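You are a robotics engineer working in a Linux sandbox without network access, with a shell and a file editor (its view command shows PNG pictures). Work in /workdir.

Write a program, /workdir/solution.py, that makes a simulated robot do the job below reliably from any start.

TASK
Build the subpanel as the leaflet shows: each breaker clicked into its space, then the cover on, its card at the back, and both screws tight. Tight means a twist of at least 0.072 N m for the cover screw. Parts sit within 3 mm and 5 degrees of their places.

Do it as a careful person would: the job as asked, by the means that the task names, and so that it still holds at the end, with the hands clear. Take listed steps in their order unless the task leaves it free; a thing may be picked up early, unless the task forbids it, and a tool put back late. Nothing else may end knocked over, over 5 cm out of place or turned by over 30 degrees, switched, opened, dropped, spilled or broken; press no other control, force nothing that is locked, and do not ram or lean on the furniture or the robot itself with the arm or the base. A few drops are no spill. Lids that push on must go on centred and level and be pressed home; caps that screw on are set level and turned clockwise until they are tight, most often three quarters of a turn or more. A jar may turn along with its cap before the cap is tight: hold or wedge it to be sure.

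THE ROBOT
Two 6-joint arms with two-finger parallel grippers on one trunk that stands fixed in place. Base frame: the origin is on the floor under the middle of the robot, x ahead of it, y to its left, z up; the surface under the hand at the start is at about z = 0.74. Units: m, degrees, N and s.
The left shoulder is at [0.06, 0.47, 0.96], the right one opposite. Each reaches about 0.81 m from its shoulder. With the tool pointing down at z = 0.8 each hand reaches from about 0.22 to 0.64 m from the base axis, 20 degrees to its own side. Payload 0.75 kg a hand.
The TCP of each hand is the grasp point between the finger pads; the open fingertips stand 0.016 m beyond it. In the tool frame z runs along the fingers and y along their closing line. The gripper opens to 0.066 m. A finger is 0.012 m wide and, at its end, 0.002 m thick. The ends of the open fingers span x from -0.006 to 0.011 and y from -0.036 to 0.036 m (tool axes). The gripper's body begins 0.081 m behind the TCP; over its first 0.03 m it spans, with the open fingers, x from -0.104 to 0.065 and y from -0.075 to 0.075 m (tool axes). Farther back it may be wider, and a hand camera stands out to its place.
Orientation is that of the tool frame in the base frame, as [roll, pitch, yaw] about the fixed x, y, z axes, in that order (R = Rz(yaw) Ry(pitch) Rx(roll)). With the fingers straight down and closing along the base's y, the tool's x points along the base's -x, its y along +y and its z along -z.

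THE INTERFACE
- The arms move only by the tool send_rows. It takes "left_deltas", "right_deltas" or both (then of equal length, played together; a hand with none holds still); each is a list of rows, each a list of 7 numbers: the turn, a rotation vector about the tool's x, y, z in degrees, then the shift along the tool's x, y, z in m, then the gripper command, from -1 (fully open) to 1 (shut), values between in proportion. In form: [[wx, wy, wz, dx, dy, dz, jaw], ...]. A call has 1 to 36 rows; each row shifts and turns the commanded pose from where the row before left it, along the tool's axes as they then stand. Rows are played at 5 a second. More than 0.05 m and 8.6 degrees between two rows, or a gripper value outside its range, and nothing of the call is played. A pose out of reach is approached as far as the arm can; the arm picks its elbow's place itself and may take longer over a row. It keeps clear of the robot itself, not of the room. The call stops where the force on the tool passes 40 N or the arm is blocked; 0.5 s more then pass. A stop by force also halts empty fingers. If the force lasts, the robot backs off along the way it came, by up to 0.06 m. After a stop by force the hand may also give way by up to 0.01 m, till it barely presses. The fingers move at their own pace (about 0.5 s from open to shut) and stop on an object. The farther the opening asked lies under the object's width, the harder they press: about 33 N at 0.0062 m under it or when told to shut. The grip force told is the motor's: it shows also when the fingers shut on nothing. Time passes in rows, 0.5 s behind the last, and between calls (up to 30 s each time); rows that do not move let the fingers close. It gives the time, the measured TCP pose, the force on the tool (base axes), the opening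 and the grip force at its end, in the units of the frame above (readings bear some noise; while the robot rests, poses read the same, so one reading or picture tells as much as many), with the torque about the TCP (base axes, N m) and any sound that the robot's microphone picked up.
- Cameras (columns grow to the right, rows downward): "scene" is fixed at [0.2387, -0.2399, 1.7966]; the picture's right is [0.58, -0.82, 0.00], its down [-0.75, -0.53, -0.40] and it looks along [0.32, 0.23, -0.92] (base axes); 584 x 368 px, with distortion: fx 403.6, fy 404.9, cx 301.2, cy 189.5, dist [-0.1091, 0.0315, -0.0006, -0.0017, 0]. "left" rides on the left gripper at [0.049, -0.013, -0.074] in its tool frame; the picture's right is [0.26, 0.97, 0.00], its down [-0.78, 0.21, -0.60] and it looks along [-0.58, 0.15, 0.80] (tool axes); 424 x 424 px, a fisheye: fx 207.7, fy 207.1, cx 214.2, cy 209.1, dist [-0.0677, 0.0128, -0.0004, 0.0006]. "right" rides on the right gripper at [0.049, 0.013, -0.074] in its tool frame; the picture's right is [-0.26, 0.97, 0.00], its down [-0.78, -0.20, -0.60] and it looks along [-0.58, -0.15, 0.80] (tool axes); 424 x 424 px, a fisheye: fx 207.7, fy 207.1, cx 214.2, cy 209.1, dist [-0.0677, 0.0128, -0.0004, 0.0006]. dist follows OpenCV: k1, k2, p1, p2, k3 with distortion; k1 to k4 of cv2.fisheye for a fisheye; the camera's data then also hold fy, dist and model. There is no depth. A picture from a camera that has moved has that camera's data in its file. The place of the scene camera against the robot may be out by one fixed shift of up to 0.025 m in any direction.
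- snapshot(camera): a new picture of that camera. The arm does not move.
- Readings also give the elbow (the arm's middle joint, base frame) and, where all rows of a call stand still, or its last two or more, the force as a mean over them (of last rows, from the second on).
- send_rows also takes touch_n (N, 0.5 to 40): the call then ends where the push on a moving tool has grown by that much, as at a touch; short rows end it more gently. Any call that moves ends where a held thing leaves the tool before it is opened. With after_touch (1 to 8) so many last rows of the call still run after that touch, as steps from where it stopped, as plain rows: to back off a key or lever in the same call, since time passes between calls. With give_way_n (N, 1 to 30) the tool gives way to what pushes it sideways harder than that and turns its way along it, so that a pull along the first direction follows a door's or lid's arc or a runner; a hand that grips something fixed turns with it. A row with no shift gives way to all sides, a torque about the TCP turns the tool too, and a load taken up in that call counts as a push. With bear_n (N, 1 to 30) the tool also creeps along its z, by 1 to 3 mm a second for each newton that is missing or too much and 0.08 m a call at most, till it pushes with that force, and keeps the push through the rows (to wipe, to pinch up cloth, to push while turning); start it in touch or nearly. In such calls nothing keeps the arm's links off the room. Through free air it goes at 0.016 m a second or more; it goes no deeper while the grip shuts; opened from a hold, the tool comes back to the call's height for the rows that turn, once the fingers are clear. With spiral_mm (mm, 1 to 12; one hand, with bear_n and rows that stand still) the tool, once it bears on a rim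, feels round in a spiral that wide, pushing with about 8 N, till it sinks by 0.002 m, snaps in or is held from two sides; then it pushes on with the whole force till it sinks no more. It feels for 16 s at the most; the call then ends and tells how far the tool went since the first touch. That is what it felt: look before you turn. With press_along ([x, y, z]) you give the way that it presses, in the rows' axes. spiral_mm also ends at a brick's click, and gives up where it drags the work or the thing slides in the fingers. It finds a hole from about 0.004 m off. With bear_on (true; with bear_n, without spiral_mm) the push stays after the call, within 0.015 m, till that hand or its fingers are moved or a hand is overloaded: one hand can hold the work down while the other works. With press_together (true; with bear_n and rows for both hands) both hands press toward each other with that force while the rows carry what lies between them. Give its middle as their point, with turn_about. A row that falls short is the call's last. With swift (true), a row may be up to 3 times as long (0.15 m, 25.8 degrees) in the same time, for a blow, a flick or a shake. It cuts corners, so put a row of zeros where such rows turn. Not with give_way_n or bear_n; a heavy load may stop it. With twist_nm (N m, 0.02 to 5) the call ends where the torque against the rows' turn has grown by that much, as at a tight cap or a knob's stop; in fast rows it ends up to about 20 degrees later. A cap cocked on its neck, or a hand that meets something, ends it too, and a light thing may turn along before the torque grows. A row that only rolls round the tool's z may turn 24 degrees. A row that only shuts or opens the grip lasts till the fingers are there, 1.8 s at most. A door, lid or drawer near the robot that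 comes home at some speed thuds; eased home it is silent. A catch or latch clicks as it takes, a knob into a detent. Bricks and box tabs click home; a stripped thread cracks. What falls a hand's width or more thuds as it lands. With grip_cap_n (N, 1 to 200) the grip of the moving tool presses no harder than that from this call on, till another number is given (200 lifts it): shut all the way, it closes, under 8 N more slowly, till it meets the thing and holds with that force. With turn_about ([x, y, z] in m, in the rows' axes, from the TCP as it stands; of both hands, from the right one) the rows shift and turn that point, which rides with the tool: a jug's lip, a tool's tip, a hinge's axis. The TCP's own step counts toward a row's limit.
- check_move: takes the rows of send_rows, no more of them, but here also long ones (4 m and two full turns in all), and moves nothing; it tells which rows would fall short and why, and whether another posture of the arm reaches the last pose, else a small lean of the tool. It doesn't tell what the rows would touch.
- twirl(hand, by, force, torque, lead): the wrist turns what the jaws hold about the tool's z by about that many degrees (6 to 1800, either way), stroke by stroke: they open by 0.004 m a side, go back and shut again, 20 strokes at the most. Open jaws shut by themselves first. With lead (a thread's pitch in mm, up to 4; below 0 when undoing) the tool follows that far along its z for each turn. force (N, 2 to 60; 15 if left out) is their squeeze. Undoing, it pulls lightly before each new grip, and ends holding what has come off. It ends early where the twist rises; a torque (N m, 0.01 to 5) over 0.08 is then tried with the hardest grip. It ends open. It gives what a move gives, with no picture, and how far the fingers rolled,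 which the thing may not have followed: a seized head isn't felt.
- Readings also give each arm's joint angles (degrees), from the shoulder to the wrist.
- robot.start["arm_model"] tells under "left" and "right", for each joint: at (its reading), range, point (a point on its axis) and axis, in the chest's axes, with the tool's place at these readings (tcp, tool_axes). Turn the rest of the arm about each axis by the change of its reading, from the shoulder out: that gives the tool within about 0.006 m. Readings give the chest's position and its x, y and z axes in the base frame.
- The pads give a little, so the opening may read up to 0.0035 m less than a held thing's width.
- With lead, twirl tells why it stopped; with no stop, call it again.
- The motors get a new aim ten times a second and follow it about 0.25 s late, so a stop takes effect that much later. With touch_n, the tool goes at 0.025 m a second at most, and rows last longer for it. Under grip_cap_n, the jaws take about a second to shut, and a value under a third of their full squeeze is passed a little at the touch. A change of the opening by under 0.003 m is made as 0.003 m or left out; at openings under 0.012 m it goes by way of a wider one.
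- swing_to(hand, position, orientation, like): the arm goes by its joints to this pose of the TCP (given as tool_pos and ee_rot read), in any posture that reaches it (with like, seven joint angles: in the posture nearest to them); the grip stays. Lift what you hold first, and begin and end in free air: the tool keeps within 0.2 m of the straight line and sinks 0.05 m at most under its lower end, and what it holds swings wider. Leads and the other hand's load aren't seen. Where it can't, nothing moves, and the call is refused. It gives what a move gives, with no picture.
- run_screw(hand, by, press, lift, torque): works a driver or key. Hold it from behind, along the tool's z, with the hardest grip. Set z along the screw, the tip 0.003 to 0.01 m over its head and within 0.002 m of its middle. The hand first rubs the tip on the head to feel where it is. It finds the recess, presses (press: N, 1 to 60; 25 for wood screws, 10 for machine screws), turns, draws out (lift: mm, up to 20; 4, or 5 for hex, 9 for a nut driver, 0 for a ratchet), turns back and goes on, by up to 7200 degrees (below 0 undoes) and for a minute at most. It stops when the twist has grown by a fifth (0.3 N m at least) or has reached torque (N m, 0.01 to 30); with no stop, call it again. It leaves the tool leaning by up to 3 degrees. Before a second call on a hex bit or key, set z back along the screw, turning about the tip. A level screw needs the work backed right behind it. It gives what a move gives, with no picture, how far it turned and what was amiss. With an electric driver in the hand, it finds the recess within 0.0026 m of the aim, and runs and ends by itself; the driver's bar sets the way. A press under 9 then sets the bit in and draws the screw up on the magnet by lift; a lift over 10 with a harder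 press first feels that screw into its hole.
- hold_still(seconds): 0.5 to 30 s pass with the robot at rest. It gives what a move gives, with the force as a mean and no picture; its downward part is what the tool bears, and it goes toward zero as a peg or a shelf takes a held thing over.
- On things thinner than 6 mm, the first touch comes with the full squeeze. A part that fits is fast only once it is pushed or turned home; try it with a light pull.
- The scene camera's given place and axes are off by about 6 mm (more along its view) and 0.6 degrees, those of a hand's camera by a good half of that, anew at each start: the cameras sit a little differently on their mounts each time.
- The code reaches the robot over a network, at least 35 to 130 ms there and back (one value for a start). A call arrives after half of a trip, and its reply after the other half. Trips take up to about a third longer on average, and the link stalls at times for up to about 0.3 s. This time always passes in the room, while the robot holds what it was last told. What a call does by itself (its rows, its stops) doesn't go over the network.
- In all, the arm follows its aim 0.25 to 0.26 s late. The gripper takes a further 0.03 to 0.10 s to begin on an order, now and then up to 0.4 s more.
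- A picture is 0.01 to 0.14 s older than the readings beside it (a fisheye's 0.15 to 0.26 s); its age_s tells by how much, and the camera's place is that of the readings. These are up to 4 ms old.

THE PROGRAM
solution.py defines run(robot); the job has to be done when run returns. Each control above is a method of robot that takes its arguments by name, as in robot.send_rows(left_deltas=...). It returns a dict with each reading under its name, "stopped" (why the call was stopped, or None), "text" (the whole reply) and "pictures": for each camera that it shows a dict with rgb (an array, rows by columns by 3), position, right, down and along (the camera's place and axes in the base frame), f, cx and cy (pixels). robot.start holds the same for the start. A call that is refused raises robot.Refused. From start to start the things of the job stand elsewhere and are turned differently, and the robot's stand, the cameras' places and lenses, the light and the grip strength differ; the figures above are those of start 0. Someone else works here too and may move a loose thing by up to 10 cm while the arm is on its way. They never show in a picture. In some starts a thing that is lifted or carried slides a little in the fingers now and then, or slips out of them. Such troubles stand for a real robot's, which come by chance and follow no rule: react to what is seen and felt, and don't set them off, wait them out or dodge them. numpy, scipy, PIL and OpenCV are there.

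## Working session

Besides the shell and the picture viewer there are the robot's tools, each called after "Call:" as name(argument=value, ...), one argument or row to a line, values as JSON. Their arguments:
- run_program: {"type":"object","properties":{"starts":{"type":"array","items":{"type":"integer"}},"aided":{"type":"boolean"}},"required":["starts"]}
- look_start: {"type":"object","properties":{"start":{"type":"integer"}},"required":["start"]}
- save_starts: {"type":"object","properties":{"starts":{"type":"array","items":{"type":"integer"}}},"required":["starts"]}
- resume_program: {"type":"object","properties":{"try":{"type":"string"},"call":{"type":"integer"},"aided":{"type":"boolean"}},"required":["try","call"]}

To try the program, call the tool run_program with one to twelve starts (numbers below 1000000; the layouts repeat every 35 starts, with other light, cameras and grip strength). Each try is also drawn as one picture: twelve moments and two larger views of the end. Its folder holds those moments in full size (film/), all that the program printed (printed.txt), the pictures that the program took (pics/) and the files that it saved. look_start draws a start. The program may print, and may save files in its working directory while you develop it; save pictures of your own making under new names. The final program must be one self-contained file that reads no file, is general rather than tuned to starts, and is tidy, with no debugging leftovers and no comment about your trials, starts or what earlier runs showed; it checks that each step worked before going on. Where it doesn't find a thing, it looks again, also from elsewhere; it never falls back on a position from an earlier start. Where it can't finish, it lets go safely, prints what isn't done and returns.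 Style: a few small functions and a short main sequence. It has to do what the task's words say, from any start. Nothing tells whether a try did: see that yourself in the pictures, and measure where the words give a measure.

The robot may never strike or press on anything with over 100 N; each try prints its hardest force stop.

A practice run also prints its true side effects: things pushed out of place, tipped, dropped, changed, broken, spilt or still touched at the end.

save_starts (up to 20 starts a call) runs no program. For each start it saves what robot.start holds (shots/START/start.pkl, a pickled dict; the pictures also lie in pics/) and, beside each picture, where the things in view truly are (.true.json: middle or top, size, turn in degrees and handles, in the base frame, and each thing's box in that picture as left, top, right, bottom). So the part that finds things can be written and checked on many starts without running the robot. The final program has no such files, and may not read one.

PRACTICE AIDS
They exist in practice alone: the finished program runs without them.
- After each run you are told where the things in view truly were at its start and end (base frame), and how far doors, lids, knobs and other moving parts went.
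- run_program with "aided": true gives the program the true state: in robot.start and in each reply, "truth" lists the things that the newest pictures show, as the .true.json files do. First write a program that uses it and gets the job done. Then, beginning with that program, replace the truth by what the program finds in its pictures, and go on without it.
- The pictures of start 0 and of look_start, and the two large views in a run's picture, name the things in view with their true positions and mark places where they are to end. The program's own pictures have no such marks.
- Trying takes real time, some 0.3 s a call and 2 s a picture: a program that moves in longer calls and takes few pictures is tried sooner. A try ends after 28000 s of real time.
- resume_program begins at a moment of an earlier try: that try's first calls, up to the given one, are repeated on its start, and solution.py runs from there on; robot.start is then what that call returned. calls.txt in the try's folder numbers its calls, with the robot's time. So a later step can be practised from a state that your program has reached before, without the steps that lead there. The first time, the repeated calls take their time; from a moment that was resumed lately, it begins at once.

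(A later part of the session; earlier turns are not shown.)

```bash
cd /workdir && cat src/l_screws.py src/m_driver.py src/n_main.py
```

```text
# ---------------------------------------------------------------- the screws

NARROW = 0.014
PITCH = 0.0008
STARTED, DOWN_AT = 800, 2700
TAPS = np.array([(0, 0), (0, 1.5), (0, -1.5), (0, 0)]) / 1000
RUBS = np.array([0, -1, -2, -3, -2, -1, 0, 1, 2, 3, 4, 2, 0]) * 0.00055
WAG = np.outer(np.sin(np.radians([*range(30, 361, 30), 0, 0, 0])), ROLL)
UPRIGHT = (1000, 1000, 0, 0.3, 0.3, 0.1)


def over_hole(shop, grip, side):
    """A screw's frame in the box, tip on the cover's face, for which the right hand has room and leans across its arm."""
    arm, box, options = shop.right, shop.one("box"), []
    for yaw in range(0, 360, 5):
        M = box.pose @ hole(side) @ frame(rot(Z, yaw)) @ grip.frame
        if reaches(arm, lifted(M, 0.02), 5) and reaches(arm, lifted(M, -0.01), 5):
            room = hand_at(lifted(M, -0.009), NARROW).room(shop.named("box", "stand", "leaflet"), 0.002)
            options.append((-room, strain(arm, M) + 150 * abs(M[:2, 2] @ unit(M[:2, 3] - SHOULDER[arm.hand][:2])), yaw))
    if not options or min(options)[0] > 0.002:
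        raise Setback("the hand does not reach the screw hole")
    log("facing", min(options), arm.joints_for(box.pose @ hole(side) @ frame(rot(Z, min(options)[2])) @ grip.frame))
    return hole(side) @ frame(rot(Z, min(options)[2]))


def screw_grip(shop, screw, others, margin=0.003):
    """A grip from which the right hand's camera looks along the screw, or None."""
    grips = [grip for grip in (grips_for(screw) if upright(screw) else screw_grips(43))[1::2]
             if reaches(shop.right, screw.pose @ grip.frame, 1000 * margin) and can_grip(shop.right, screw, grip, others, margin)]
    return min(grips, key=lambda grip: strain(shop.right, screw.pose @ grip.frame), default=None)


def fetch_screw(shop):
    """A screw that lies fit to be taken, with the grip for it."""
    for _ in range(6):
        screws = shop.named("screw")
        for screw in screws:
            grip = screw_grip(shop, screw, shop.others(screw))
            if grip:
                return screw, grip
        if not (any(move(shop, screw, [None], screw_grip, home={"left": (0.5, 0), "right": (0.46, -0.42)}) for screw in screws)
                or any(make_room(shop, screw) for screw in screws) or any(shove(shop, screw) for screw in screws)):
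            break
    raise Setback("no screw can be taken")


def feel_in(arm, M, point):
    """Lowers a held screw till it bears lightly and rubs its tip over the hole, line by line; tells whether it went in."""
    arm.aim(M, (0.025, 0.016, 0.008), point, UPRIGHT)
    J, command, start, rubs, forces, T = arm.jacobian(point), arm.command.copy(), arm.q[0], list(RUBS), [], []
    onward, side, bearing = unit(M[:3, 2] * [1, 1, 0]), np.sign(J[:2, 0] @ M[:2, 2]), 0
    for _ in range(45):
        height, before = gap(M @ point, arm.tool @ point)[2], bearing
        bearing = forces[-1] - min(np.median(forces[:3]), 3) if height < 0.004 and forces else 0
        entered = height < -0.0042 and max(bearing, before) < 2.5
        if entered or bearing > 7 or not rubs:
            break
        if bearing < 1.8 or height < -0.0035 and bearing < 4:
            command -= LIFT * np.clip(height / 4, 0.0006, 0.0015) / J[2, 1]
        else:
            goal = start + side * rubs.pop(0) / norm(J[:2, 0])
            command[0] = goal + 0.2 * np.sign(goal - arm.q[0]) + arm.bias[0]
        arm.send(command + (10 if height > -0.003 else 6) * WAG)
        forces.append(arm.force[2])
        at = 1000 * gap(M @ point, arm.tool @ point)[:3]
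        T.append("%.1f,%.1f,%.1f/%.1f" % (at @ onward, at @ np.cross(Z, onward), at[2], forces[-1]))
    log("  feel", *T, len(rubs))
    return entered


def enter_screw(shop, side):
    arm, box, (screw, planned) = shop.right, shop.one("box"), fetch_screw(shop)
    grip = take(shop, arm, screw, planned)
    check_hold(arm, screw, planned)
    place, point = lifted(over_hole(shop, grip, side) @ grip.frame, -0.0022), inv(grip.frame)
    travel(shop, arm, lifted(box.pose @ place, 0.027), [(screw, grip)])
    sight_in(shop, arm, screw, grip)
    advance(arm, lifted(box.pose @ place, 0.014), 0.004)
    onward = unit((box.pose @ place)[:3, 2] * [1, 1, 0])
    for along, across in TAPS:
        sight_in(shop, arm, screw, grip)
        M = shift(*along * onward + across * np.cross(Z, onward)) @ box.pose @ place
        if feel_in(arm, M, point):
            arm.line(lifted(M, -0.0075), 0.001, free=False)
            check_hold(arm, screw, grip)
            let_go(arm, grip._replace(opening=NARROW))
            note(shop, arm.look(), screw.at(box.pose @ hole(side) @ shift(0, 0, -0.011)), "entered")
            return shop.things.remove(screw)
        arm.dip(0.016 + gap(arm.tool, M)[2], point=point)
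    raise Setback("the screw does not find its hole")


def twirl(arm, M):
    """Comes down on a screw's head, turns it clockwise and goes back; gives the angle, None if no head was felt."""
    arm.settle(arm.above(M, arm.tool[2, 3] - M[2, 3]), 1.0, 3)
    slack = arm.dip(M[2, 3] + 0.004 - arm.tool[2, 3])
    arm.dip(M[2, 3] - arm.tool[2, 3], slack)
    arm.settle(M, 0.8, 4)
    a = gap(M, arm.tool)[:3] * 1000
    start, angle, slack = arm.q[5], None, 0.0
    if abs(arm.grip(0) - 0.0075) < 0.002:
        arm.send([arm.command + ROLL * step for step in range(50, 301, 50)], twist_nm=0.09)
        angle = arm.q[5] - start
    log("twirl", a.round(1), arm.opening, angle and round(angle), (gap(M, arm.tool)[:3] * 1000).round(1), round(arm.twist, 2), (arm.reply["stopped"] or "")[30:60])
    arm.grip(NARROW)
    for _ in range(4):
        if arm.tool[2, 3] < M[2, 3] + 0.006:
            slack = arm.dip(M[2, 3] + 0.009 - arm.tool[2, 3], slack)
    arm.follow([arm.q + ROLL * back for back in np.linspace(0, arm.joints_for(M)[5] - arm.q[5], 8)[1:]])
    return angle


def run_down(shop, side, turned, enough):
    """Turns a screw on with the fingertips, at most till its head meets the cover; tells whether there was one in the hole."""
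    arm, box, stops, misses = shop.right, shop.one("box"), 0, 0

    def over(height):
        return pointing(arm.hand, (box.pose @ hole(side))[:3, 3] + (TIP[2, 3] + height) * Z, roll=-150)
    arm.grip(NARROW)
    travel(shop, arm, over(0.03))
    confirm(shop, arm.look(), box)
    advance(arm, over(0.013))
    while turned < enough and stops < (2 if turned > 1900 else 4) and misses < 4:
        confirm(shop, arm.look(), box)
        angle = twirl(arm, over(max(0.0013, 0.004 - PITCH * turned / 360 - 0.001 * misses)))
        if angle is None:
            misses += 1
        else:
            turned, stops = turned + angle, stops + (angle < 280)
    arm.line(over(0.04))
    note(shop, arm.look(), Thing("screw", SCREW, box.pose @ hole(side) @ shift(0, 0, -0.0185)), "run down", turned)
    return turned > STARTED or stops > 1


def start_screw(shop, side):
    """Gets a screw into one hole and a few turns down. One that is seen nowhere may stand in the hole already."""
    if not (missing(shop, ["screw"]) and run_down(shop, side, 0, STARTED)):
        enter_screw(shop, side)
        if not run_down(shop, side, 0, STARTED):
            raise Setback("the screw is not in its hole")
    shop.screws[side] = "started"
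    shop.kit.remove(next(part for part in shop.kit if part.name == "screw"))


# ---------------------------------------------------------------- the screwdriver

POINT = -0.102 * Z
PADS = shift(0.005, 0, 0.004)
DRIVING_Y = -0.185
STROKE = 170
BEARING = 7
TIGHT = 0.22
AIMS = np.array([[(0, 0), (0, 0), (0, 2)], [(0, 0), (0, -2), (2, 0)], [(0, 0), (-2, 0), (0, 2)], [(0, 0), (0, -2), (0, 0)]]) / 1000


def push_box(shop):
    """Pushes the closed box along by its left wall, till the right hand reaches both screws with the driver."""
    arm = shop.left
    for _ in range(4):
        box = shop.one("box")
        way = shift(0, DRIVING_Y - box.pose[1, 3], 0)
        if way[1, 3] > -0.025:
            return
        grip = min(pinches((0, 138.5, 35), rot(X, -50) @ -Z, X, 0, 66), key=lambda grip: strain(arm, box.pose @ grip.frame))
        clear_away(shop, [zone([box, box.at(box.pose @ way @ way), hand_at(backed(box.pose @ grip.frame, 0.035), OPEN)])])
        arm.grip(OPEN)
        travel(shop, arm, backed(box.pose @ grip.frame, 0.035))
        arm.line(box.pose @ way @ grip.frame, 0.006, free=False)
        log("pushed", gap(box.pose @ way @ grip.frame, arm.tool) * [1000, 1000, 1000, 1, 1, 1], arm.force)
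        box.pose = box.pose @ shift(0, apply(inv(box.pose @ grip.frame), arm.tool[:3, 3]) @ grip.frame[1, :3], 0)
        arm.line(backed(arm.tool, 0.04), free=False)
        for view in look_round(shop, apply(box.pose, (0, 0, 0.07)), 0.22, 1, first=shop.right):
            confirm(shop, view, box, SEEN_BEFORE * 2, AROUND)
    raise Setback("the box cannot be pushed along")


def driver_grip(shop, driver, others, margin=0.003):
    """A grip on the handle in which the right hand leans toward the driver's point, or None."""
    grips = [grip for tilt in (45, 35, 25) for toward in [rot(Y, -tilt) @ -X] for grip in sorted(
        pinches(63 * Z + 9 * toward, toward, Y, 32, 14), key=lambda grip: strain(shop.right, driver.pose @ grip.frame))]
    return next((grip for grip in grips if reaches(shop.right, driver.pose @ grip.frame, 1000 * margin)
                 and can_grip(shop.right, driver, grip, others, margin)), None)


def fetch_driver(shop):
    for _ in range(4):
        driver = shop.one("driver")
        grip = driver_grip(shop, driver, shop.others(driver))
        if grip:
            return driver, grip
        if not (move(shop, driver, [X], driver_grip, home={"left": (0.5, 0), "right": (0.45, -0.5)})
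                or make_room(shop, driver) or fish_out(shop, driver) or shove(shop, driver)):
            break
    raise Setback("the screwdriver cannot be taken")


def swivelled(grip, degrees):
    """The grip once the thing has turned about the fingers' closing line."""
    return grip._replace(frame=grip.frame @ PADS @ frame(rot(Y, -degrees)) @ inv(PADS))


def point_at(place, R, grip):
    """The tool frame, turned by R, that has the held driver's point at a place."""
    return frame(R, place - R @ apply(inv(grip.frame), POINT))


def straighten(shop, driver, grip):
    """Swivels the held driver against the box's end wall till its point is on the hand's axis; gives the new grip."""
    arm, box, (x, _, z) = shop.right, shop.one("box"), apply(inv(grip.frame), POINT)
    R, wall = box.pose[:3, :3] @ rot(Z, -90 * np.sign(x)) @ DOWN, apply(box.pose, (0, -0.141, 0.045))
    grips = [swivelled(grip, angle) for angle in np.linspace(0, -heading((z, x)), int(abs(x) / 0.005) + 2)]
    travel(shop, arm, point_at(wall - 0.025 * box.pose[:3, 1], R, grip), [(driver, grip)])
    check_hold(arm, driver, grip)
    arm.carried, arm.swivelled = [(driver, grips[-1])], True
    path = between(arm.tool, point_at(wall, R, grip), 0.005) + [point_at(wall, R, grip) for grip in grips]
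    arm.follow([arm.joints_for(M) for M in path], free=False)
    arm.line(shift(*-0.04 * box.pose[:3, 1]) @ arm.tool, free=False)
    return grips[-1]


def black_point(view, guess):
    """Where, level with a guess, the driver's black point shows against the bench."""
    places = guess + grid(-0.025, 0.025, -0.025, 0.025, 0.0004, 0).reshape(-1, 3)
    side, light = unit(np.cross(Z, guess - view.camera[:3, 3])), view.tones[..., 0].copy()

    def shade(across, heights):
        offsets = [(a * side + z * Z) / 1000 for a, z in itertools.product(across, heights)]
        return sample(light, view.pixels(places[:, None] + offsets)).mean(1)
    contrast = np.min([shade([0], (-5, -7)), shade([5], (0, 4)), shade([-5], (0, 4))], axis=0) - shade((-1, 0, 1), (1, 3, 5))
    near = norm(places - places[contrast.argmax()], axis=1) < 0.005
    return np.average(places[near], axis=0, weights=np.maximum(contrast[near] - 0.7 * contrast.max(), 1e-9))


def watch_point(shop, driver, grip, spot):
    """The circle that the left camera sees the driver's point run as the wrist rolls: its radius and its height."""
    arm, length = shop.right, apply(inv(grip.frame), POINT)[2]
    shown = [pointing("right", spot + length * Z, roll=roll) for roll in (135, 45, -45, -135)]
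    around = shop.others(driver) + [hand_at(M, arm.opening) for M in shown]
    M = next((M for M in vantages(shop.left, spot + 0.02 * Z, 0.15, around) if hand_at(M, OPEN).middle[1] > spot[1] + 0.06), None)
    if M is None:
        return None
    travel(shop, shop.left, M)
    shop.left.parked = True
    travel(shop, arm, shown[0], [(driver, grip)])
    turns, offsets = [], []
    for M in shown:
        arm.line(M, 0.027)
        arm.rest()
        check_hold(arm, driver, grip)
        axis, view = apply(arm.tool, length * Z), shop.left.look()
        turns += list(np.c_[arm.tool[:2, :2], np.eye(2)])
        offsets += list((black_point(view, axis) - axis)[:2])
        note(shop, view, driver.at(arm.tool @ inv(grip.frame)), "side")
    park(shop, arm)
    park(shop, shop.left)
    circle, sight_line = np.linalg.lstsq(turns, offsets, rcond=None)[0], axis - view.camera[:3, 3]
    longer = circle[2:] @ sight_line[:2] * sight_line[2] / (sight_line[:2] @ sight_line[:2])
    log("circle", circle * 1000, (turns @ circle - offsets) * 1000, "length", length * 1000, longer * 1000, sight_line, arm.opening)
    return np.r_[circle[:2], length + longer] if abs(turns @ circle - offsets).max() < 0.002 else None


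def find_point(shop, driver, grip):
    """The grip on the driver, with its point measured and near the hand's axis."""
    for x, y in ((0.16, 0.03), (0.17, -0.01), (0.15, 0.06)) * 2:
        if abs(apply(inv(grip.frame), POINT)[0]) > 0.012:
            grip = straighten(shop, driver, grip)
        before, point = apply(inv(grip.frame), POINT), watch_point(shop, driver, grip, apply(shop.one("box").pose, (x, y, 0.035)))
        if point is not None:
            R = Rotation.align_vectors([PADS[:3, 3] - point], [Z])[0].as_matrix()
            grip = grip._replace(frame=shift(*POINT) @ inv(frame(R, point)))
            if abs(point[0]) < 0.012 and abs(point - before)[2] < 0.006:
                return grip
    raise Setback("the screwdriver's point is not seen")


class Driving:
    """The held driver upright over a screw. Only the shoulder raises and lowers it, so that its point keeps its way."""

    def __init__(self, shop, driver, grip, side):
        self.arm, self.driver, self.grip, self.slack, self.touched = shop.right, driver, grip, np.zeros(6), False
        self.point, self.head = inv(grip.frame) @ shift(*POINT), shop.one("box").pose @ hole(side)
        self.yaw = min(range(0, 360, 3), key=lambda yaw: abs(self.arm.joints_for(self.over(0.02, yaw=yaw))[5] + STROKE / 2))
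        travel(shop, self.arm, self.over(0.03, yaw=self.yaw), [(driver, grip)])
        driver.pose = self.arm.tool @ inv(grip.frame)
        confirm(shop, self.arm.look(), shop.one("box"))
        self.head = shop.one("box").pose @ hole(side) @ shift(0, 0, 0.003)

    def over(self, height, offset=(0, 0), yaw=0):
        return self.head @ frame(rot(Z, yaw), (*offset, height)) @ inv(self.point)

    @property
    def height(self):
        return (self.arm.tool @ self.point)[2, 3] - self.head[2, 3]

    def bear(self, angle, place=None):
        """Bears down while it turns the driver clockwise with its point kept at a place."""
        arm, J = self.arm, self.arm.jacobian(self.point)
        path = np.linspace(arm.q, arm.q + ROLL * angle, int(abs(angle) / 8) + 2)[1:]
        path[:, 1] -= COMPLIANCE[1] * BEARING * np.degrees(J[2, 1])
        for q in path if angle else ():
            M = forward(arm.hand, q * (1 - LIFT) + arm.q * LIFT + arm.error[:6]) @ self.point
            q[[0, 4]] += np.linalg.solve(J[:2, [0, 4]], place - M[:2, 3])
        arm.follow(path, self.slack, free=False)
        check_hold(arm, self.driver, self.grip)

    def touch(self):
        """Lowers the point till it stays put, and takes that for the height of the head."""
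        heights = [1, 1, 1, self.height]
        while len(heights) < 20 and -0.012 < heights[-1] < heights[-4] - 0.001:
            if heights[-1] > max(0.005, heights[-2] - 0.001):
                self.slack = self.slack + 0.12 * LIFT
            self.bear(0)
            heights.append(self.height)
        log("  set", (np.array(heights[3:]) * 1000).round(1), (((self.arm.tool @ self.point)[:2, 3] - self.head[:2, 3]) * 1000).round(1), self.arm.force)
        self.head, self.touched = lifted(self.head, max(self.height, 0) if self.touched else self.height), True

    def tighten(self, offset):
        """Sets the point on the head, turns it and draws it out; tells whether the screw got tight."""
        arm, twists, T = self.arm, [0, 0], []
        self.slack = arm.aim(self.over(0, offset, self.yaw), (0.028, 0.018, 0.008 if self.touched else 0.012), self.point, UPRIGHT)
        self.touch()
        start, place = arm.q[5], (arm.tool @ self.point)[:2, 3]
        while len(twists) < 30 and arm.q[5] - start < STROKE + 40 * (twists[-1] > 0.08) and min(twists[-2:]) < TIGHT:
            self.bear(25 if twists[-1] < 0.08 else 5, place)
            twists.append(arm.twist)
            T.append(f"{arm.q[5] - start:.0f}:{arm.twist:.2f}/{self.height * 1000:.1f}")
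        for _ in range(5):
            if arm.twist > 0.09:
                self.bear(-2.5, place)
        log("  turn", *T, "unwound", round(arm.q[5] - start), round(arm.twist, 2), arm.opening, arm.force, (((arm.tool @ self.point)[:2, 3] - place) * 1000).round(1))
        arm.dip(0.02 - self.height, point=self.point)
        return min(twists[-2:]) > TIGHT


def lay_down(shop, arm, driver, grip, place):
    """Sets the swivelled driver's point on the bench and lowers the hand till the grip is as it was at first."""
    M, side, now = place.pose @ grip.frame, np.sign(apply(inv(grip.frame), POINT)[0]), arm.carried[0][1]
    spot = apply(place.pose, POINT) * [1, 1, 0] + BENCH * Z
    path = [point_at(spot, M[:3, :3], swivelled(now, side * angle)) for angle in range(-6, 90, 2)]
    path = [F for F in path if F[2, 3] > M[2, 3] + 0.001]
    travel(shop, arm, lifted(path[0], 0.02), arm.carried)
    arm.follow([arm.joints_for(F) for F in between(arm.tool, path[0], 0.005) + path], free=False)
    log("laid", gap(path[-1], arm.tool) * [1000, 1000, 1000, 1, 1, 1], arm.force)
    let_go(arm, grip)
    driver.pose = place.pose
    confirm(shop, arm.look(), driver, 2 * SEEN_BEFORE, AROUND)


def tighten_screws(shop):
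    driver, grip = fetch_driver(shop)
    take(shop, shop.right, driver, grip)
    for aims, side in itertools.product(AIMS, (1, -1)):
        if shop.screws[side] != "tight":
            grip = find_point(shop, driver, grip)
            work = Driving(shop, driver, grip, side)
            if any(work.tighten(offset) for offset in aims):
                shop.screws[side] = "tight"
    set_down(shop)
    for side in shop.screws:
        if shop.screws[side] != "tight":
            shop.screws[side] = "loose"
            shop.kit.append(Thing("screw", SCREW, np.eye(4)))
    if "loose" in shop.screws.values():
        raise Setback("a screw does not get tight")


def screw_cover(shop):
    push_box(shop)
    for side in shop.screws:
        if shop.screws[side] == "loose":
            start_screw(shop, side)
            checkpoint(shop, f"in{side}")
    for side in reversed(shop.screws):
        if shop.screws[side] == "started":
            run_down(shop, side, STARTED, DOWN_AT)
            shop.screws[side] = "down"
    checkpoint(shop, "down")
    tighten_screws(shop)


# ---------------------------------------------------------------- the job

KIT = ("box", "cover", "leaflet", "driver", "screw", "screw", *[colour for colour, _ in ORDER])
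STEPS = [*[(f"the {colour} breaker at space {int(space)}", insert_breaker, colour, space) for colour, space in ORDER],
         ("the cover", put_cover_on), ("the screws", screw_cover)]


def run(robot):
    shop = Workshop(robot, KIT)
    for number, (_, step, *arguments) in enumerate(STEPS):
        if not persist(shop, step, *arguments):
            print("not done:", ", ".join(what for what, *_ in STEPS[number:]))
            break
        checkpoint(shop, number)
    for arm in shop.arms:
        park(shop, arm)
```

```bash
cd /workdir && cat src/g_plan.py src/h_act.py
```

```text
# ---------------------------------------------------------------- grips, places and ways

LIMITS = np.array([[-120, -80, 12, -135, 12, -168], [120, 68, 160, 135, 122, 168]])
REACH = 0.596
CLEAR_HEIGHT = BENCH + 0.12
TIP = shift(0.003, 0, 0.0165)
TAB = np.array([-49.6, 0, 14.5])
HEAD = 0.0202 * Z
SPOTS = grid(0.26, 0.62, -0.58, 0.49, 0.02).reshape(-1, 3)

Grip = collections.namedtuple("Grip", "frame width opening")


def pinches(tip, toward, closing, width, spare):
    """The two grips, in a thing's frame (mm), whose fingers point one way and close along another."""
    R = np.array([np.cross(closing, toward), closing, toward]).T
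    return [Grip(frame(R @ rot(Z, flip), np.divide(tip, 1000)) @ inv(TIP), width / 1000, min(OPEN, (width + spare) / 1000))
            for flip in (0, 180)]


def leaning(tip, closing, tilts, width, spare, onward=0.0):
    """Grips from above that lean about their closing line; the fingers' lowest corner is level with `tip`."""
    grips = []
    for tilt in [s * tilt for tilt in tilts for s in ((1, -1) if tilt else (1,))]:
        toward = rot(closing, tilt) @ -Z
        grips += pinches(tip + onward * toward * [1, 1, 0] + 6 * norm(toward[:2]) * Z, toward, closing, width, spare)
    return grips


def nose_grips(breaker, tilts):
    """Grips on the ends of a breaker's nose that keep the fingers off its shoulders."""
    half = 1000 * breaker.solid.half[1]
    depth = min(20, half + 5)
    return [grip for tilt in tilts for grip in leaning(
        (60.3 + depth * max(0, np.tan(np.radians(tilt - 70)))) * Z, X, [tilt], 43, 15, depth - half)]


def end_grips(breaker):
    """Grips across a lying breaker's foot and shoulder."""
    side, half = np.sign(breaker.pose[2, 1]), 1000 * breaker.solid.half[1]
    return [grip for tilt in (30, 20, 45, 55) for end in (1, -1) for grip in pinches(
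        (end * (24.5 + 6 * np.cos(np.radians(tilt))), side * (half - 17), 29.3),
        rot(Z, -end * side * tilt) @ (-side * Y), Z, 58.5, 8)]


@functools.lru_cache(None)
def tight_grips(solid):
    """Shallow grips from all sides on the driver's handle or on a breaker's nose, ends and sides."""
    if solid is DRIVER:
        return [grip for z, width in ((60, 32), (40, 30), (82, 32), (10, 25)) for roll in (0, 20, -20, 35, -35)
                for tilt in (0, 25, -25) for toward in [rot(Z, roll) @ rot(Y, tilt) @ -X]
                for grip in pinches(z * Z + 4 * toward, toward, rot(Z, roll) @ Y, width, 10)]
    half, breaker = 1000 * solid.half[1], Thing("breaker", solid, np.eye(4))
    spots = ([(X, 43, (0, y, z)) for y in (6 - half, 0, half - 6) for z in (64, 68)]
             + [(Z, 58.5, (x, y, 29.3)) for x in (-33, -29, 29, 33) for y in (6 - half, 0, half - 6)]
             + [(Y, 2 * half, (x, 0, z)) for x in (-28, 0, 28) for z in (8, 30, 50, 64) if z < 58 or x == 0])
    grips = [grip for closing, width, spot in spots for angle in range(0, 360, 15)
             for toward in [rot(closing, angle) @ np.roll(closing, 1)] for grip in pinches(spot + 4 * toward, toward, closing, width, 11)]
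    return sorted((grip for grip in grips if hand_at(grip.frame, grip.width + 0.003).room([breaker]) > 0),
                  key=lambda grip: norm(grip.frame[:3, 3] - solid.middle))


def grips_for(thing):
    """The ways to hold a thing, the best first."""
    if thing.name == "driver":
        return [grip for roll in (0, 20, -20) for tilt in (0, 20, -20, 40, -40) for toward in [rot(Z, roll) @ rot(Y, tilt) @ -X]
                for grip in pinches(60 * Z + (6 - abs(roll) / 10) * toward, toward, rot(Z, roll) @ Y, 32, 13)]
    if thing.name == "cover":
        return (leaning(TAB, X, (25, 10, 40, 55), 10.6, 20) + leaning(TAB, Y, (25, 10, 40, 55), 42, 18))
    if thing.name == "screw" and upright(thing):
        return [grip for yaw in range(0, 360, 20) for grip in screw_grips(43, yaw)]
    if thing.name == "screw":
        tilts = (90, 70, 110) if on_cover(thing) else (43, 65, 90, 112, 120, 125, 130, 135, 33, 38)
        return [grip._replace(frame=shift(*HEAD) @ frame(rot(thing.pose[2, :3], skew)) @ shift(*-HEAD) @ grip.frame)
                for skew in (0, 12, -12, 25, -25, 45, -45, 65, -65) for tilt in tilts for grip in screw_grips(tilt)] + end_to_end(thing)
    sides = [grip for x in (0, 22, -22) for tilt in range(-135, 136, 15) for toward in [rot(Y, tilt) @ -Z]
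             for grip in pinches((x, 0, 38) + 5 * toward, toward, Y, 2000 * thing.solid.half[1], 16)]
    standing, lying = nose_grips(thing, (0, 20, 35, 50)) + sides, nose_grips(thing, (55, 65, 75, 90)) + end_grips(thing)
    return [grip for grip in (lying + standing if abs(thing.pose[2, 1]) > 0.7 else standing + lying)
            if grip.frame[:3, 2] @ thing.pose[2, :3] < -0.45]


def screw_grips(tilt, yaw=0):
    """Grips on a screw's head with the fingers' corners; at tilt 0 they would point along the screw."""
    toward, closing = rot(Z, yaw) @ rot(Y, -tilt) @ -Z, rot(Z, yaw) @ Y
    return pinches(1000 * HEAD + 3.2 * toward + 3.2 * np.sign(90 - tilt) * np.cross(closing, toward), toward, closing, 7.9, 14)


def end_to_end(screw):
    """Grips on both ends of a lying screw, for one that lies along something."""
    down = -screw.pose[2, :3]
    closing = unit(Z - down[2] * down)
    return [grip for aside in (0, 3, -3, 5, -5) for tilt in (0, 20, -20) for grip in pinches(
        11 * Z + (2.7 - abs(tilt) / 10) * down + aside * np.cross(closing, down), rot(closing, tilt) @ down, closing, 22, 10)]


def reaches(arm, M, spare=0):
    """Whether the arm reaches a tool frame with so many mm and degrees to spare."""
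    if not 0.25 < stretch(arm.hand, M) < REACH - spare / 1000 or M[0, 3] - WRIST * M[0, 2] < 0.14:
        return False
    q = arm.joints_for(M)
    return (q > LIMITS[0] + spare).all() and (q < LIMITS[1] - spare).all()


def backed(M, distance):
    return M @ shift(0, 0, -distance)


def raised(hand, M, height):
    """A tool frame lifted, and drawn toward the shoulder if the arm is too short for that."""
    wrist = M[:3, 3] - WRIST * M[:3, 2] + height * Z - SHOULDER[hand]
    pull = min(0, np.sqrt(REACH ** 2 - wrist[2] ** 2) / norm(wrist[:2]) - 1)
    return shift(*(pull * wrist[:2]), height) @ M


def can_grip(arm, thing, grip, others, margin=0.003):
    """Whether the open hand reaches this grip and has room on its way to it."""
    M = thing.pose @ grip.frame
    if not (reaches(arm, M) and reaches(arm, backed(M, 0.035), -3)) or hand_at(M, grip.opening).lowest < BENCH - 0.001:
        return False
    if any(norm(gap(M, F) * POSE_WEIGHT) < 10 for F in arm.blocked):
        return False
    M = lifted(M, 0.004 * (thing.name == "screw"))
    ways = [M, backed(M, 0.035), raised(arm.hand, M, 0.04), raised(arm.hand, backed(M, 0.035), 0.04)]
    return all(hand_at(F, grip.opening).room(others, margin) >= margin for F in ways)


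def overhead(arm, M, load, things):
    """A tool frame moved up, and back from the leaflet, till the hand and its load clear everything."""
    for _ in range(20):
        parts = [hand_at(M, OPEN)] + [thing.at(M @ inv(grip.frame)) for thing, grip in load]
        short = CLEAR_HEIGHT - min(part.lowest for part in parts)
        near = [thing.name for thing in things if short < 0.001 and thing.room(parts, 0.02) < 0.02]
        if short < 0.001 and not near:
            break
        inward = 0.015 * unit((SHOULDER[arm.hand] - M[:3, 3]) * [1, 1, 0])
        M = shift(*inward) @ M if "leaflet" in near else raised(arm.hand, M, max(short, 0.01 * bool(near)))
    return M


def route(arm, M, load, things):
    """Joint angles from where the arm is, up, across and down to a tool frame."""
    def joints(F):
        return np.clip(arm.joints_for(F), LIMITS[0] - 3, LIMITS[1] + 3)
    A, B = overhead(arm, arm.tool, load, things), overhead(arm, M, load, things)
    count = int(abs((joints(B) - joints(A)) / [5, 5, 5, 7, 7, 8]).max()) + 2
    across = [overhead(arm, forward(arm.hand, q + arm.error[:6]), load, things)
              for q in np.linspace(joints(A), joints(B), count)[1:]]
    return [joints(F) for F in between(arm.tool, A, 0.02) + across + between(B, M, 0.015)]


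def vantages(arm, point, distance, things):
    """Tool frames clear of everything from which the hand's camera sees a point well, the best first."""
    for farther, lean, slant, roll in itertools.product((0, 0.03, 0.06, 0.1), (5, 20, 35, 50), (0, -20, 20), (0, -70, 70, -140, 140)):
        M = pointing(arm.hand, point, lean, slant, roll)
        camera = M @ arm.mount
        sight_line = unit(camera[:3, 2] - 0.5 * camera[:3, 1])
        M[:3, 3] += point - (distance + farther) * sight_line - camera[:3, 3]
        hand = hand_at(M, OPEN)
        if reaches(arm, M, 3) and hand.lowest > BENCH + 0.02 and hand.room(things) > 0.015:
            yield M


def free_spots(others, home):
    """Spots on the bench, the roomy ones near `home` first."""
    room = np.min([other.solid.distance(apply(inv(other.pose), SPOTS + 0.005 * Z)) for other in others], axis=0)
    order = np.argsort(0.2 * norm(SPOTS[:, :2] - home, axis=1) - np.minimum(room, 0.08))
    return SPOTS[order][room[order] > 0.03]


def strain(arm, M):
    """How far the arm is from an easy posture, and its camera from looking down."""
    return abs(arm.joints_for(M)[3:] - [0, 65, 0]) @ [1, 0.7, 0.15] + 40 * (M @ arm.mount)[2, 2]


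def find_place(arm, thing, grip, up, others, spots, good, keep_out):
    """A place on the bench where this arm can set the thing down, and that `good` accepts."""
    turned = [resting(thing, np.zeros(3), yaw, up) for yaw in range(0, 360, 15)]
    tools = np.array([option.pose @ grip.frame for option in turned])
    if hand_at(tools[0], grip.opening).lowest < BENCH - 0.001:
        return None
    wrists = tools[:, :3, 3] - WRIST * tools[:, :3, 2] - SHOULDER[arm.hand]
    for spot in spots * [1, 1, 0]:
        places = [turned[k].at(shift(*spot) @ turned[k].pose)
                  for k in np.flatnonzero(norm(wrists + spot, axis=1) < REACH - 0.015)]
        places = [place for place in places if reaches(arm, place.pose @ grip.frame, 12)]
        for place in sorted(places, key=lambda option: strain(arm, option.pose @ grip.frame)):
            if place.room(others + keep_out, 0.02) >= 0.02 and can_grip(arm, place, grip, others, 0.01) and good(place):
                return place
    return None


def in_the_way(things, thing, goal, margin):
    """Those things that the thing would come too close to as it slides to a goal."""
    steps = [thing.at(pose) for pose in between(thing.pose, goal, 0.02, 5)]
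    return [other for other in things if other.room(steps) < min(margin, other.room([thing]) - 0.002)]


def zone(things):
    """The convex space that these things take up."""
    corners = np.vstack([apply(thing.pose, thing.solid.corners) for thing in things])
    return Thing("zone", Solid([("zone", 1000 * corners[ConvexHull(corners).vertices])], 12), np.eye(4))


# ---------------------------------------------------------------- looking, taking and putting

# Hand poses about the shoulder: azimuth toward the middle, radius, height, lean, slant and roll.
SURVEY = ((-8, 0.36, 0.96, -10, 15, 0), (15, 0.32, 0.98, -15, -20, 45), (52, 0.42, 0.97, -10, 0, 85),
          (55, 0.55, 0.93, 15, 20, 115), (36, 0.65, 0.92, 35, 0, 160), (5, 0.65, 0.92, 35, 0, 160),
          (12, 0.50, 0.94, 5, -25, 70), (25, 0.52, 0.92, -5, 0, 0), (52, 0.52, 0.96, -5, -10, -20),
          (35, 0.40, 0.95, 10, 25, -70), (0, 0.50, 0.94, 15, -20, -105), (18, 0.65, 0.92, 35, 0, -160))
TRIES = 8
WEIGHTS = {"cover": 4.8, "green": 2.0, "screw": 0.0}
SEEN_BEFORE = np.array([0.005, 0.005, 0.0005, 0.2, 0.2, 4])
AROUND = ((15, 0), (-15, 0), (0, 15), (0, -15))
ONE_SPACE_OFF = [(0, 25.4 * spaces) for spaces in (-3, -2, -1, 1, 2, 3)]


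class Setback(Exception):
    """A step has gone wrong, and the things have to be found again."""


class Workshop:
    """The arms, the things as they were last seen, and the parts that are not yet built in."""

    def __init__(self, robot, kit):
        self.arms = self.right, self.left = Arm(robot, "right"), Arm(robot, "left")
        self.kit = [Thing(name, SOLIDS[name], np.eye(4)) for name in kit]
        self.things, self.stale, self.calibrated, self.middle = [], True, False, None
        self.swings, self.screws = itertools.cycle((0, -12, 8, -5, 4)), {-1: "loose", 1: "loose"}

    def named(self, *names):
        return [thing for thing in self.things if thing.name in names]

    def one(self, name):
        if not self.named(name):
            raise Setback(f"the {name} is not in sight")
        return self.named(name)[0]

    def others(self, thing):
        return [other for other in self.things if other is not thing]

    def use_up(self, part):
        self.things.remove(part)
        self.kit.remove(next(other for other in self.kit if other.name == part.name))


def travel(shop, arm, M, load=()):
    """Takes a hand over everything to a tool frame, with the other arm out of the way."""
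    for other in shop.arms:
        if other is not arm and not other.parked:
            park(shop, other)
    arm.parked, arm.carried = False, load
    if not cross(shop, arm, M):
        raise Setback(f"the {arm.hand} arm was stopped on its way")


def cross(shop, arm, M):
    things = [thing for thing in shop.things if thing not in [held for held, _ in arm.carried]]
    if arm.unsure:
        arm.line(overhead(arm, arm.tool, arm.carried, things))
        arm.sync()
    return arm.follow(route(arm, M, arm.carried, things))


def park(shop, arm):
    arm.parked = True
    M = pointing(arm.hand, SHOULDER[arm.hand] * [1, 1.1, 0] + [0.26, 0, 1.02])
    cross(shop, arm, overhead(arm, M, arm.carried, []))


def tour(shop, arm, swing):
    """Pictures of this arm's half of the bench, and with each where the camera sits on the hand as read."""
    side, shots = -np.sign(SHOULDER[arm.hand][1]), []
    arm.grip(OPEN)
    for azimuth, radius, height, lean, slant, roll in SURVEY:
        spot = SHOULDER[arm.hand] * [1, 1, 0] + radius * rot(Z, side * (azimuth + swing))[:, 0] + height * Z
        travel(shop, arm, pointing(arm.hand, spot, lean, side * slant, side * roll))
        arm.rest()
        picture = arm.picture()
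        shots.append((picture, inv(read_pose(arm.reply, arm.hand)) @ camera_frame(picture)))
    if not shop.calibrated:
        arm.mount = nudged(arm.mount, np.mean([gap(arm.mount, mount) for _, mount in shots], axis=0))
    return [arm.view(picture) for picture, _ in shots]


def look_round(shop, point, distance, count, apart=18, first=None):
    """Close views of a point from several sides, by the first or else the nearest hand that gets them."""
    views = []
    for arm in sorted(shop.arms, key=lambda arm: (arm is not first, norm(point - SHOULDER[arm.hand]))):
        for M in itertools.islice(vantages(arm, point, distance, shop.things), 40):
            toward = unit(point - (M @ arm.mount)[:3, 3])
            if len(views) < count and all(toward @ unit(point - view.camera[:3, 3]) < np.cos(np.radians(apart)) for view in views):
                arm.grip(OPEN)
                travel(shop, arm, M)
                views.append(arm.look())
        if len(views) > count / 2:
            break
    return views


def inspect(shop, screw, arm=None, turns=range(0, 360, 10)):
    """Looks closely at what may be a screw; tells whether it is one."""
    views, before = look_round(shop, screw.middle, 0.125, 3, first=arm), screw.pose
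    views = [over_steel(view, shop.one("box")) for view in views] if on_cover(screw) else views
    match = fit_screw(screw, views, shop.things, turns) if views else 0
    for view in views:
        note(shop, view, screw, "inspect", match, before)
    return match > 0.35


def hunt(shop, part, spots):
    """Looks closely at some spots for a part that may lie on, in or against other things."""
    known, best = shop.things, (0.25, None)
    for spot in np.multiply(spots, [1, 1, 0]) + BENCH * Z:
        if best[0] < 0.4:
            shop.things = known + [Thing("unknown", UNKNOWN, shift(*spot))]
            views = look_round(shop, spot + 0.04 * Z, 0.23, 7, 27)
            shop.things = known
            for _ in range(3):
                if views and best[0] < 0.4:
                    best = max(best, search(part, views, known, spot), key=lambda hit: hit[0])
            for view in views:
                note(shop, view, best[1], "hunt", best[0])
    known += filter(None, best[1:])


def hunt_on_cover(shop, side):
    box = shop.one("box")
    views = look_round(shop, (box.pose @ hole(side))[:3, 3], 0.125, 3)
    refine(box, views, shop.things, SEEN_BEFORE)
    match, screw = find_on_cover(views, box, side) if views else (0, None)
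    for view in views:
        note(shop, view, screw, "on cover", match)
    if match > 0.45:
        shop.things.insert(0, screw)


def missing(shop, names):
    return [part for number, part in enumerate(shop.kit) if part.name in names
            and len(shop.named(part.name)) <= [other.name for other in shop.kit[:number]].count(part.name)]


def survey(shop):
    """Finds everything on the bench, looking again from elsewhere while a part is missing."""
    views, before = [], shop.things
    for swing in itertools.islice(shop.swings, 3):
        views += tour(shop, shop.right, swing) + tour(shop, shop.left, swing)
        if not shop.calibrated:
            errors = {arm.hand: arm.error for arm in shop.arms}
            calibrate(views, {arm.hand: arm.mount for arm in shop.arms}, errors)
            shop.right.error, shop.left.error, shop.calibrated = errors["right"], errors["left"], True
        shop.things = find_things(views, shop.kit, before) + [Thing("stand", STAND, np.eye(4))]
        for part in missing(shop, ("cover", "driver", *COLOURS)) if before else ():
            gone = [thing.middle for thing in before if thing.name == part.name and not covered(thing.middle, shop.named(part.name))]
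            hunt(shop, part, gone + [shop.one("box").middle])
        if not missing(shop, ("box", "cover", "driver", *COLOURS)):
            break
    shop.middle = shop.one("box").middle[1] if shop.middle is None else shop.middle
    shop.things += find_holder(views, shop.things, (0.4, 0.8, shop.middle - 0.55, shop.middle + 0.55))
    for screw in find_screws(views, shop.things, (0.2, 0.82, shop.middle - 0.6, shop.middle + 0.6))[:6]:
        if missing(shop, ["screw"]) and inspect(shop, screw):
            shop.things.append(screw)
    for side, state in shop.screws.items():
        if state == "loose" and missing(shop, ["screw"]) and not shop.named("cover"):
            hunt_on_cover(shop, side)
    shop.stale = False
    keep(views, shop)
    log("surveyed", *[(t.name, t.middle.round(3)) for t in shop.things])


def confirm(shop, view, thing, loose=SEEN_BEFORE, guesses=(), about=None):
    """Corrects the pose of a thing that should be in this view; `guesses` are shifts (mm) to try besides."""
    others, best = shop.others(thing), (0.07, None)
    start = levelled(thing.pose, BENCH) if thing.name == "box" else thing.pose
    for number, guess in enumerate([(0, 0), *guesses]):
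        option = thing.at(shift(*rot(Z, heading(start[:3, 0])) @ np.r_[guess, 0] / 1000) @ start)
        edges = refine(option, [view], others, loose, about, (16, 6, 3))
        match = (edges > 0.3) * edges * agreement(option, [view], others) / (1.15 if number else 1)
        best = max(best, (match, option.pose), key=lambda hit: hit[0])
    before, thing.pose = thing.pose, thing.pose if best[1] is None else best[1]
    note(shop, view, thing, "confirm", best[0], before)
    if best[1] is None:
        raise Setback(f"the {thing.name} is not where it was")


def check_hold(arm, thing, grip):
    if abs(arm.opening - grip.width) > min(0.005, grip.width / 4):
        raise Setback(f"the {thing.name} is not in the fingers")


def held_as(shop, arm, view, thing, grip):
    """The grip as the hand's camera shows it."""
    check_hold(arm, thing, grip)
    thing.pose = before = view.tool @ inv(grip.frame)
    if thing.name == "screw":
        return grip
    options = {reach: thing.at(before) for reach in ((6, 3), (12, 5, 3), (24, 8, 3))}
    match, reach = max((refine(option, [view], shop.others(thing), IN_HAND, view.tool @ TIP, reach) - reach[0] / 500, reach)
                       for reach, option in options.items())
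    thing.pose = options[reach].pose if match > 0.3 else before
    note(shop, view, thing, "held", match, before)
    return grip._replace(frame=inv(thing.pose) @ view.tool)


def advance(arm, M, step=0.006):
    """Goes straight to a tool frame; if something is in the way it backs off and keeps clear of that frame from then on."""
    start = arm.tool
    if not arm.line(M, step) or arm.settle(M, 3, 3) > 8:
        log("blocked", gap(arm.tool, M) * [1000, 1000, 1000, 1, 1, 1], arm.force)
        arm.blocked.append(M)
        arm.line(start, free=False)
        raise Setback(f"something is in the {arm.hand} hand's way")


def approach(shop, arm, thing, grip):
    """Brings the open fingers round a thing."""
    arm.grip(grip.opening)
    travel(shop, arm, backed(thing.pose @ grip.frame, 0.035))
    if thing.name != "screw":
        confirm(shop, arm.look(), thing, guesses=ONE_SPACE_OFF if thing.name == "box" else AROUND)
    M = lifted(thing.pose @ grip.frame, 0.002 * (thing.name == "screw"))
    advance(arm, backed(M, 0.025))
    advance(arm, M)
    arm.settle(M, 1.2, 3)


def pinch_screw(shop, arm, screw, grip):
    """Picks up a screw right after a close look, since it hardly shows between the fingers; gives the grip."""
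    if not inspect(shop, screw, arm, range(-20, 21, 10)):
        raise Setback("the screw is not where it was")
    approach(shop, arm, screw, grip)
    arm.press([screw.pose @ grip.frame] * 2, -1.5 * Z * (not upright(screw)))
    width = 0.0035 if arm.grip(0) < 0.005 else grip.width
    centring = apply(inv(grip.frame), HEAD)[1] - apply(inv(arm.tool) @ screw.pose, HEAD)[1]
    rise = gap(screw.pose @ grip.frame, arm.tool)[2] * (not upright(screw))
    screw.pose = shift(*centring * arm.tool[:3, 1] + rise * Z) @ screw.pose
    note(shop, arm.look(), screw, "pinched", arm.opening)
    grip = Grip(inv(screw.pose) @ arm.tool, width, grip.opening)
    arm.line(raised(arm.hand, arm.tool, 0.016), 0.004, free=False)
    return grip


def take(shop, arm, thing, grip):
    """Grips a thing; gives the grip as it came out."""
    if thing.name == "screw":
        grip = pinch_screw(shop, arm, thing, grip)
    else:
        approach(shop, arm, thing, grip)
        arm.grip(0)
    arm.load, arm.holding = WEIGHTS.get(thing.name, 1.0), (thing, grip, thing.at(thing.pose))
    note(shop, None, thing, "taken", arm.opening, arm.tool @ inv(grip.frame))
    check_hold(arm, thing, grip)
    return grip


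def let_go(arm, grip):
    arm.load, arm.holding, arm.carried, arm.swivelled = 0.0, None, (), False
    arm.grip(grip.opening)
    arm.line(backed(arm.tool, 0.035), 0.006, free=False)


def put(shop, arm, thing, grip, place):
    travel(shop, arm, lifted(place.pose @ grip.frame, 0.025), [(thing, grip)])
    grip = held_as(shop, arm, arm.look(), thing, grip)
    M = place.pose @ grip.frame
    advance(arm, lifted(M, 0.005))
    arm.settle(lifted(M, 0.005), 1.5, 2)
    arm.line(lifted(M, -0.0015), 0.002, free=False)
    let_go(arm, grip)
    thing.pose = place.pose
    if thing.name != "screw":
        confirm(shop, arm.look(), thing)
    elif not inspect(shop, thing):
        raise Setback("the screw has rolled away")


def put_back(shop, arm, thing, grip, place):
    """Puts a held thing back where it was taken, or on a free spot if that was off the bench."""
    if place.lowest > BENCH + 0.003:
        others = shop.others(thing)
        place = find_place(arm, place, grip, None, others, free_spots(others, (0.45, -0.4)), lambda place: True, []) or place
    (lay_down if arm.swivelled else put)(shop, arm, thing, grip, place)


def set_down(shop):
    """Empties both hands."""
    for arm in shop.arms:
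        arm.parked = False
    for arm in shop.arms:
        if arm.holding and arm.opening > 0.003:
            with contextlib.suppress(Setback):
                put_back(shop, arm, *arm.holding)
        if arm.holding:
            thing, grip, _ = arm.holding
            thing.pose = arm.tool @ inv(grip.frame)
            let_go(arm, grip)


def persist(shop, step, *arguments):
    """Does a step; after a setback it empties the hands, looks round and tries again. Tells whether it got done."""
    for _ in range(TRIES):
        try:
            if shop.stale:
                survey(shop)
                pick_up_strays(shop)
            step(shop, *arguments)
            return True
        except Setback as setback:
            log("SETBACK", setback)
            set_down(shop)
            shop.stale = True
    return False
```

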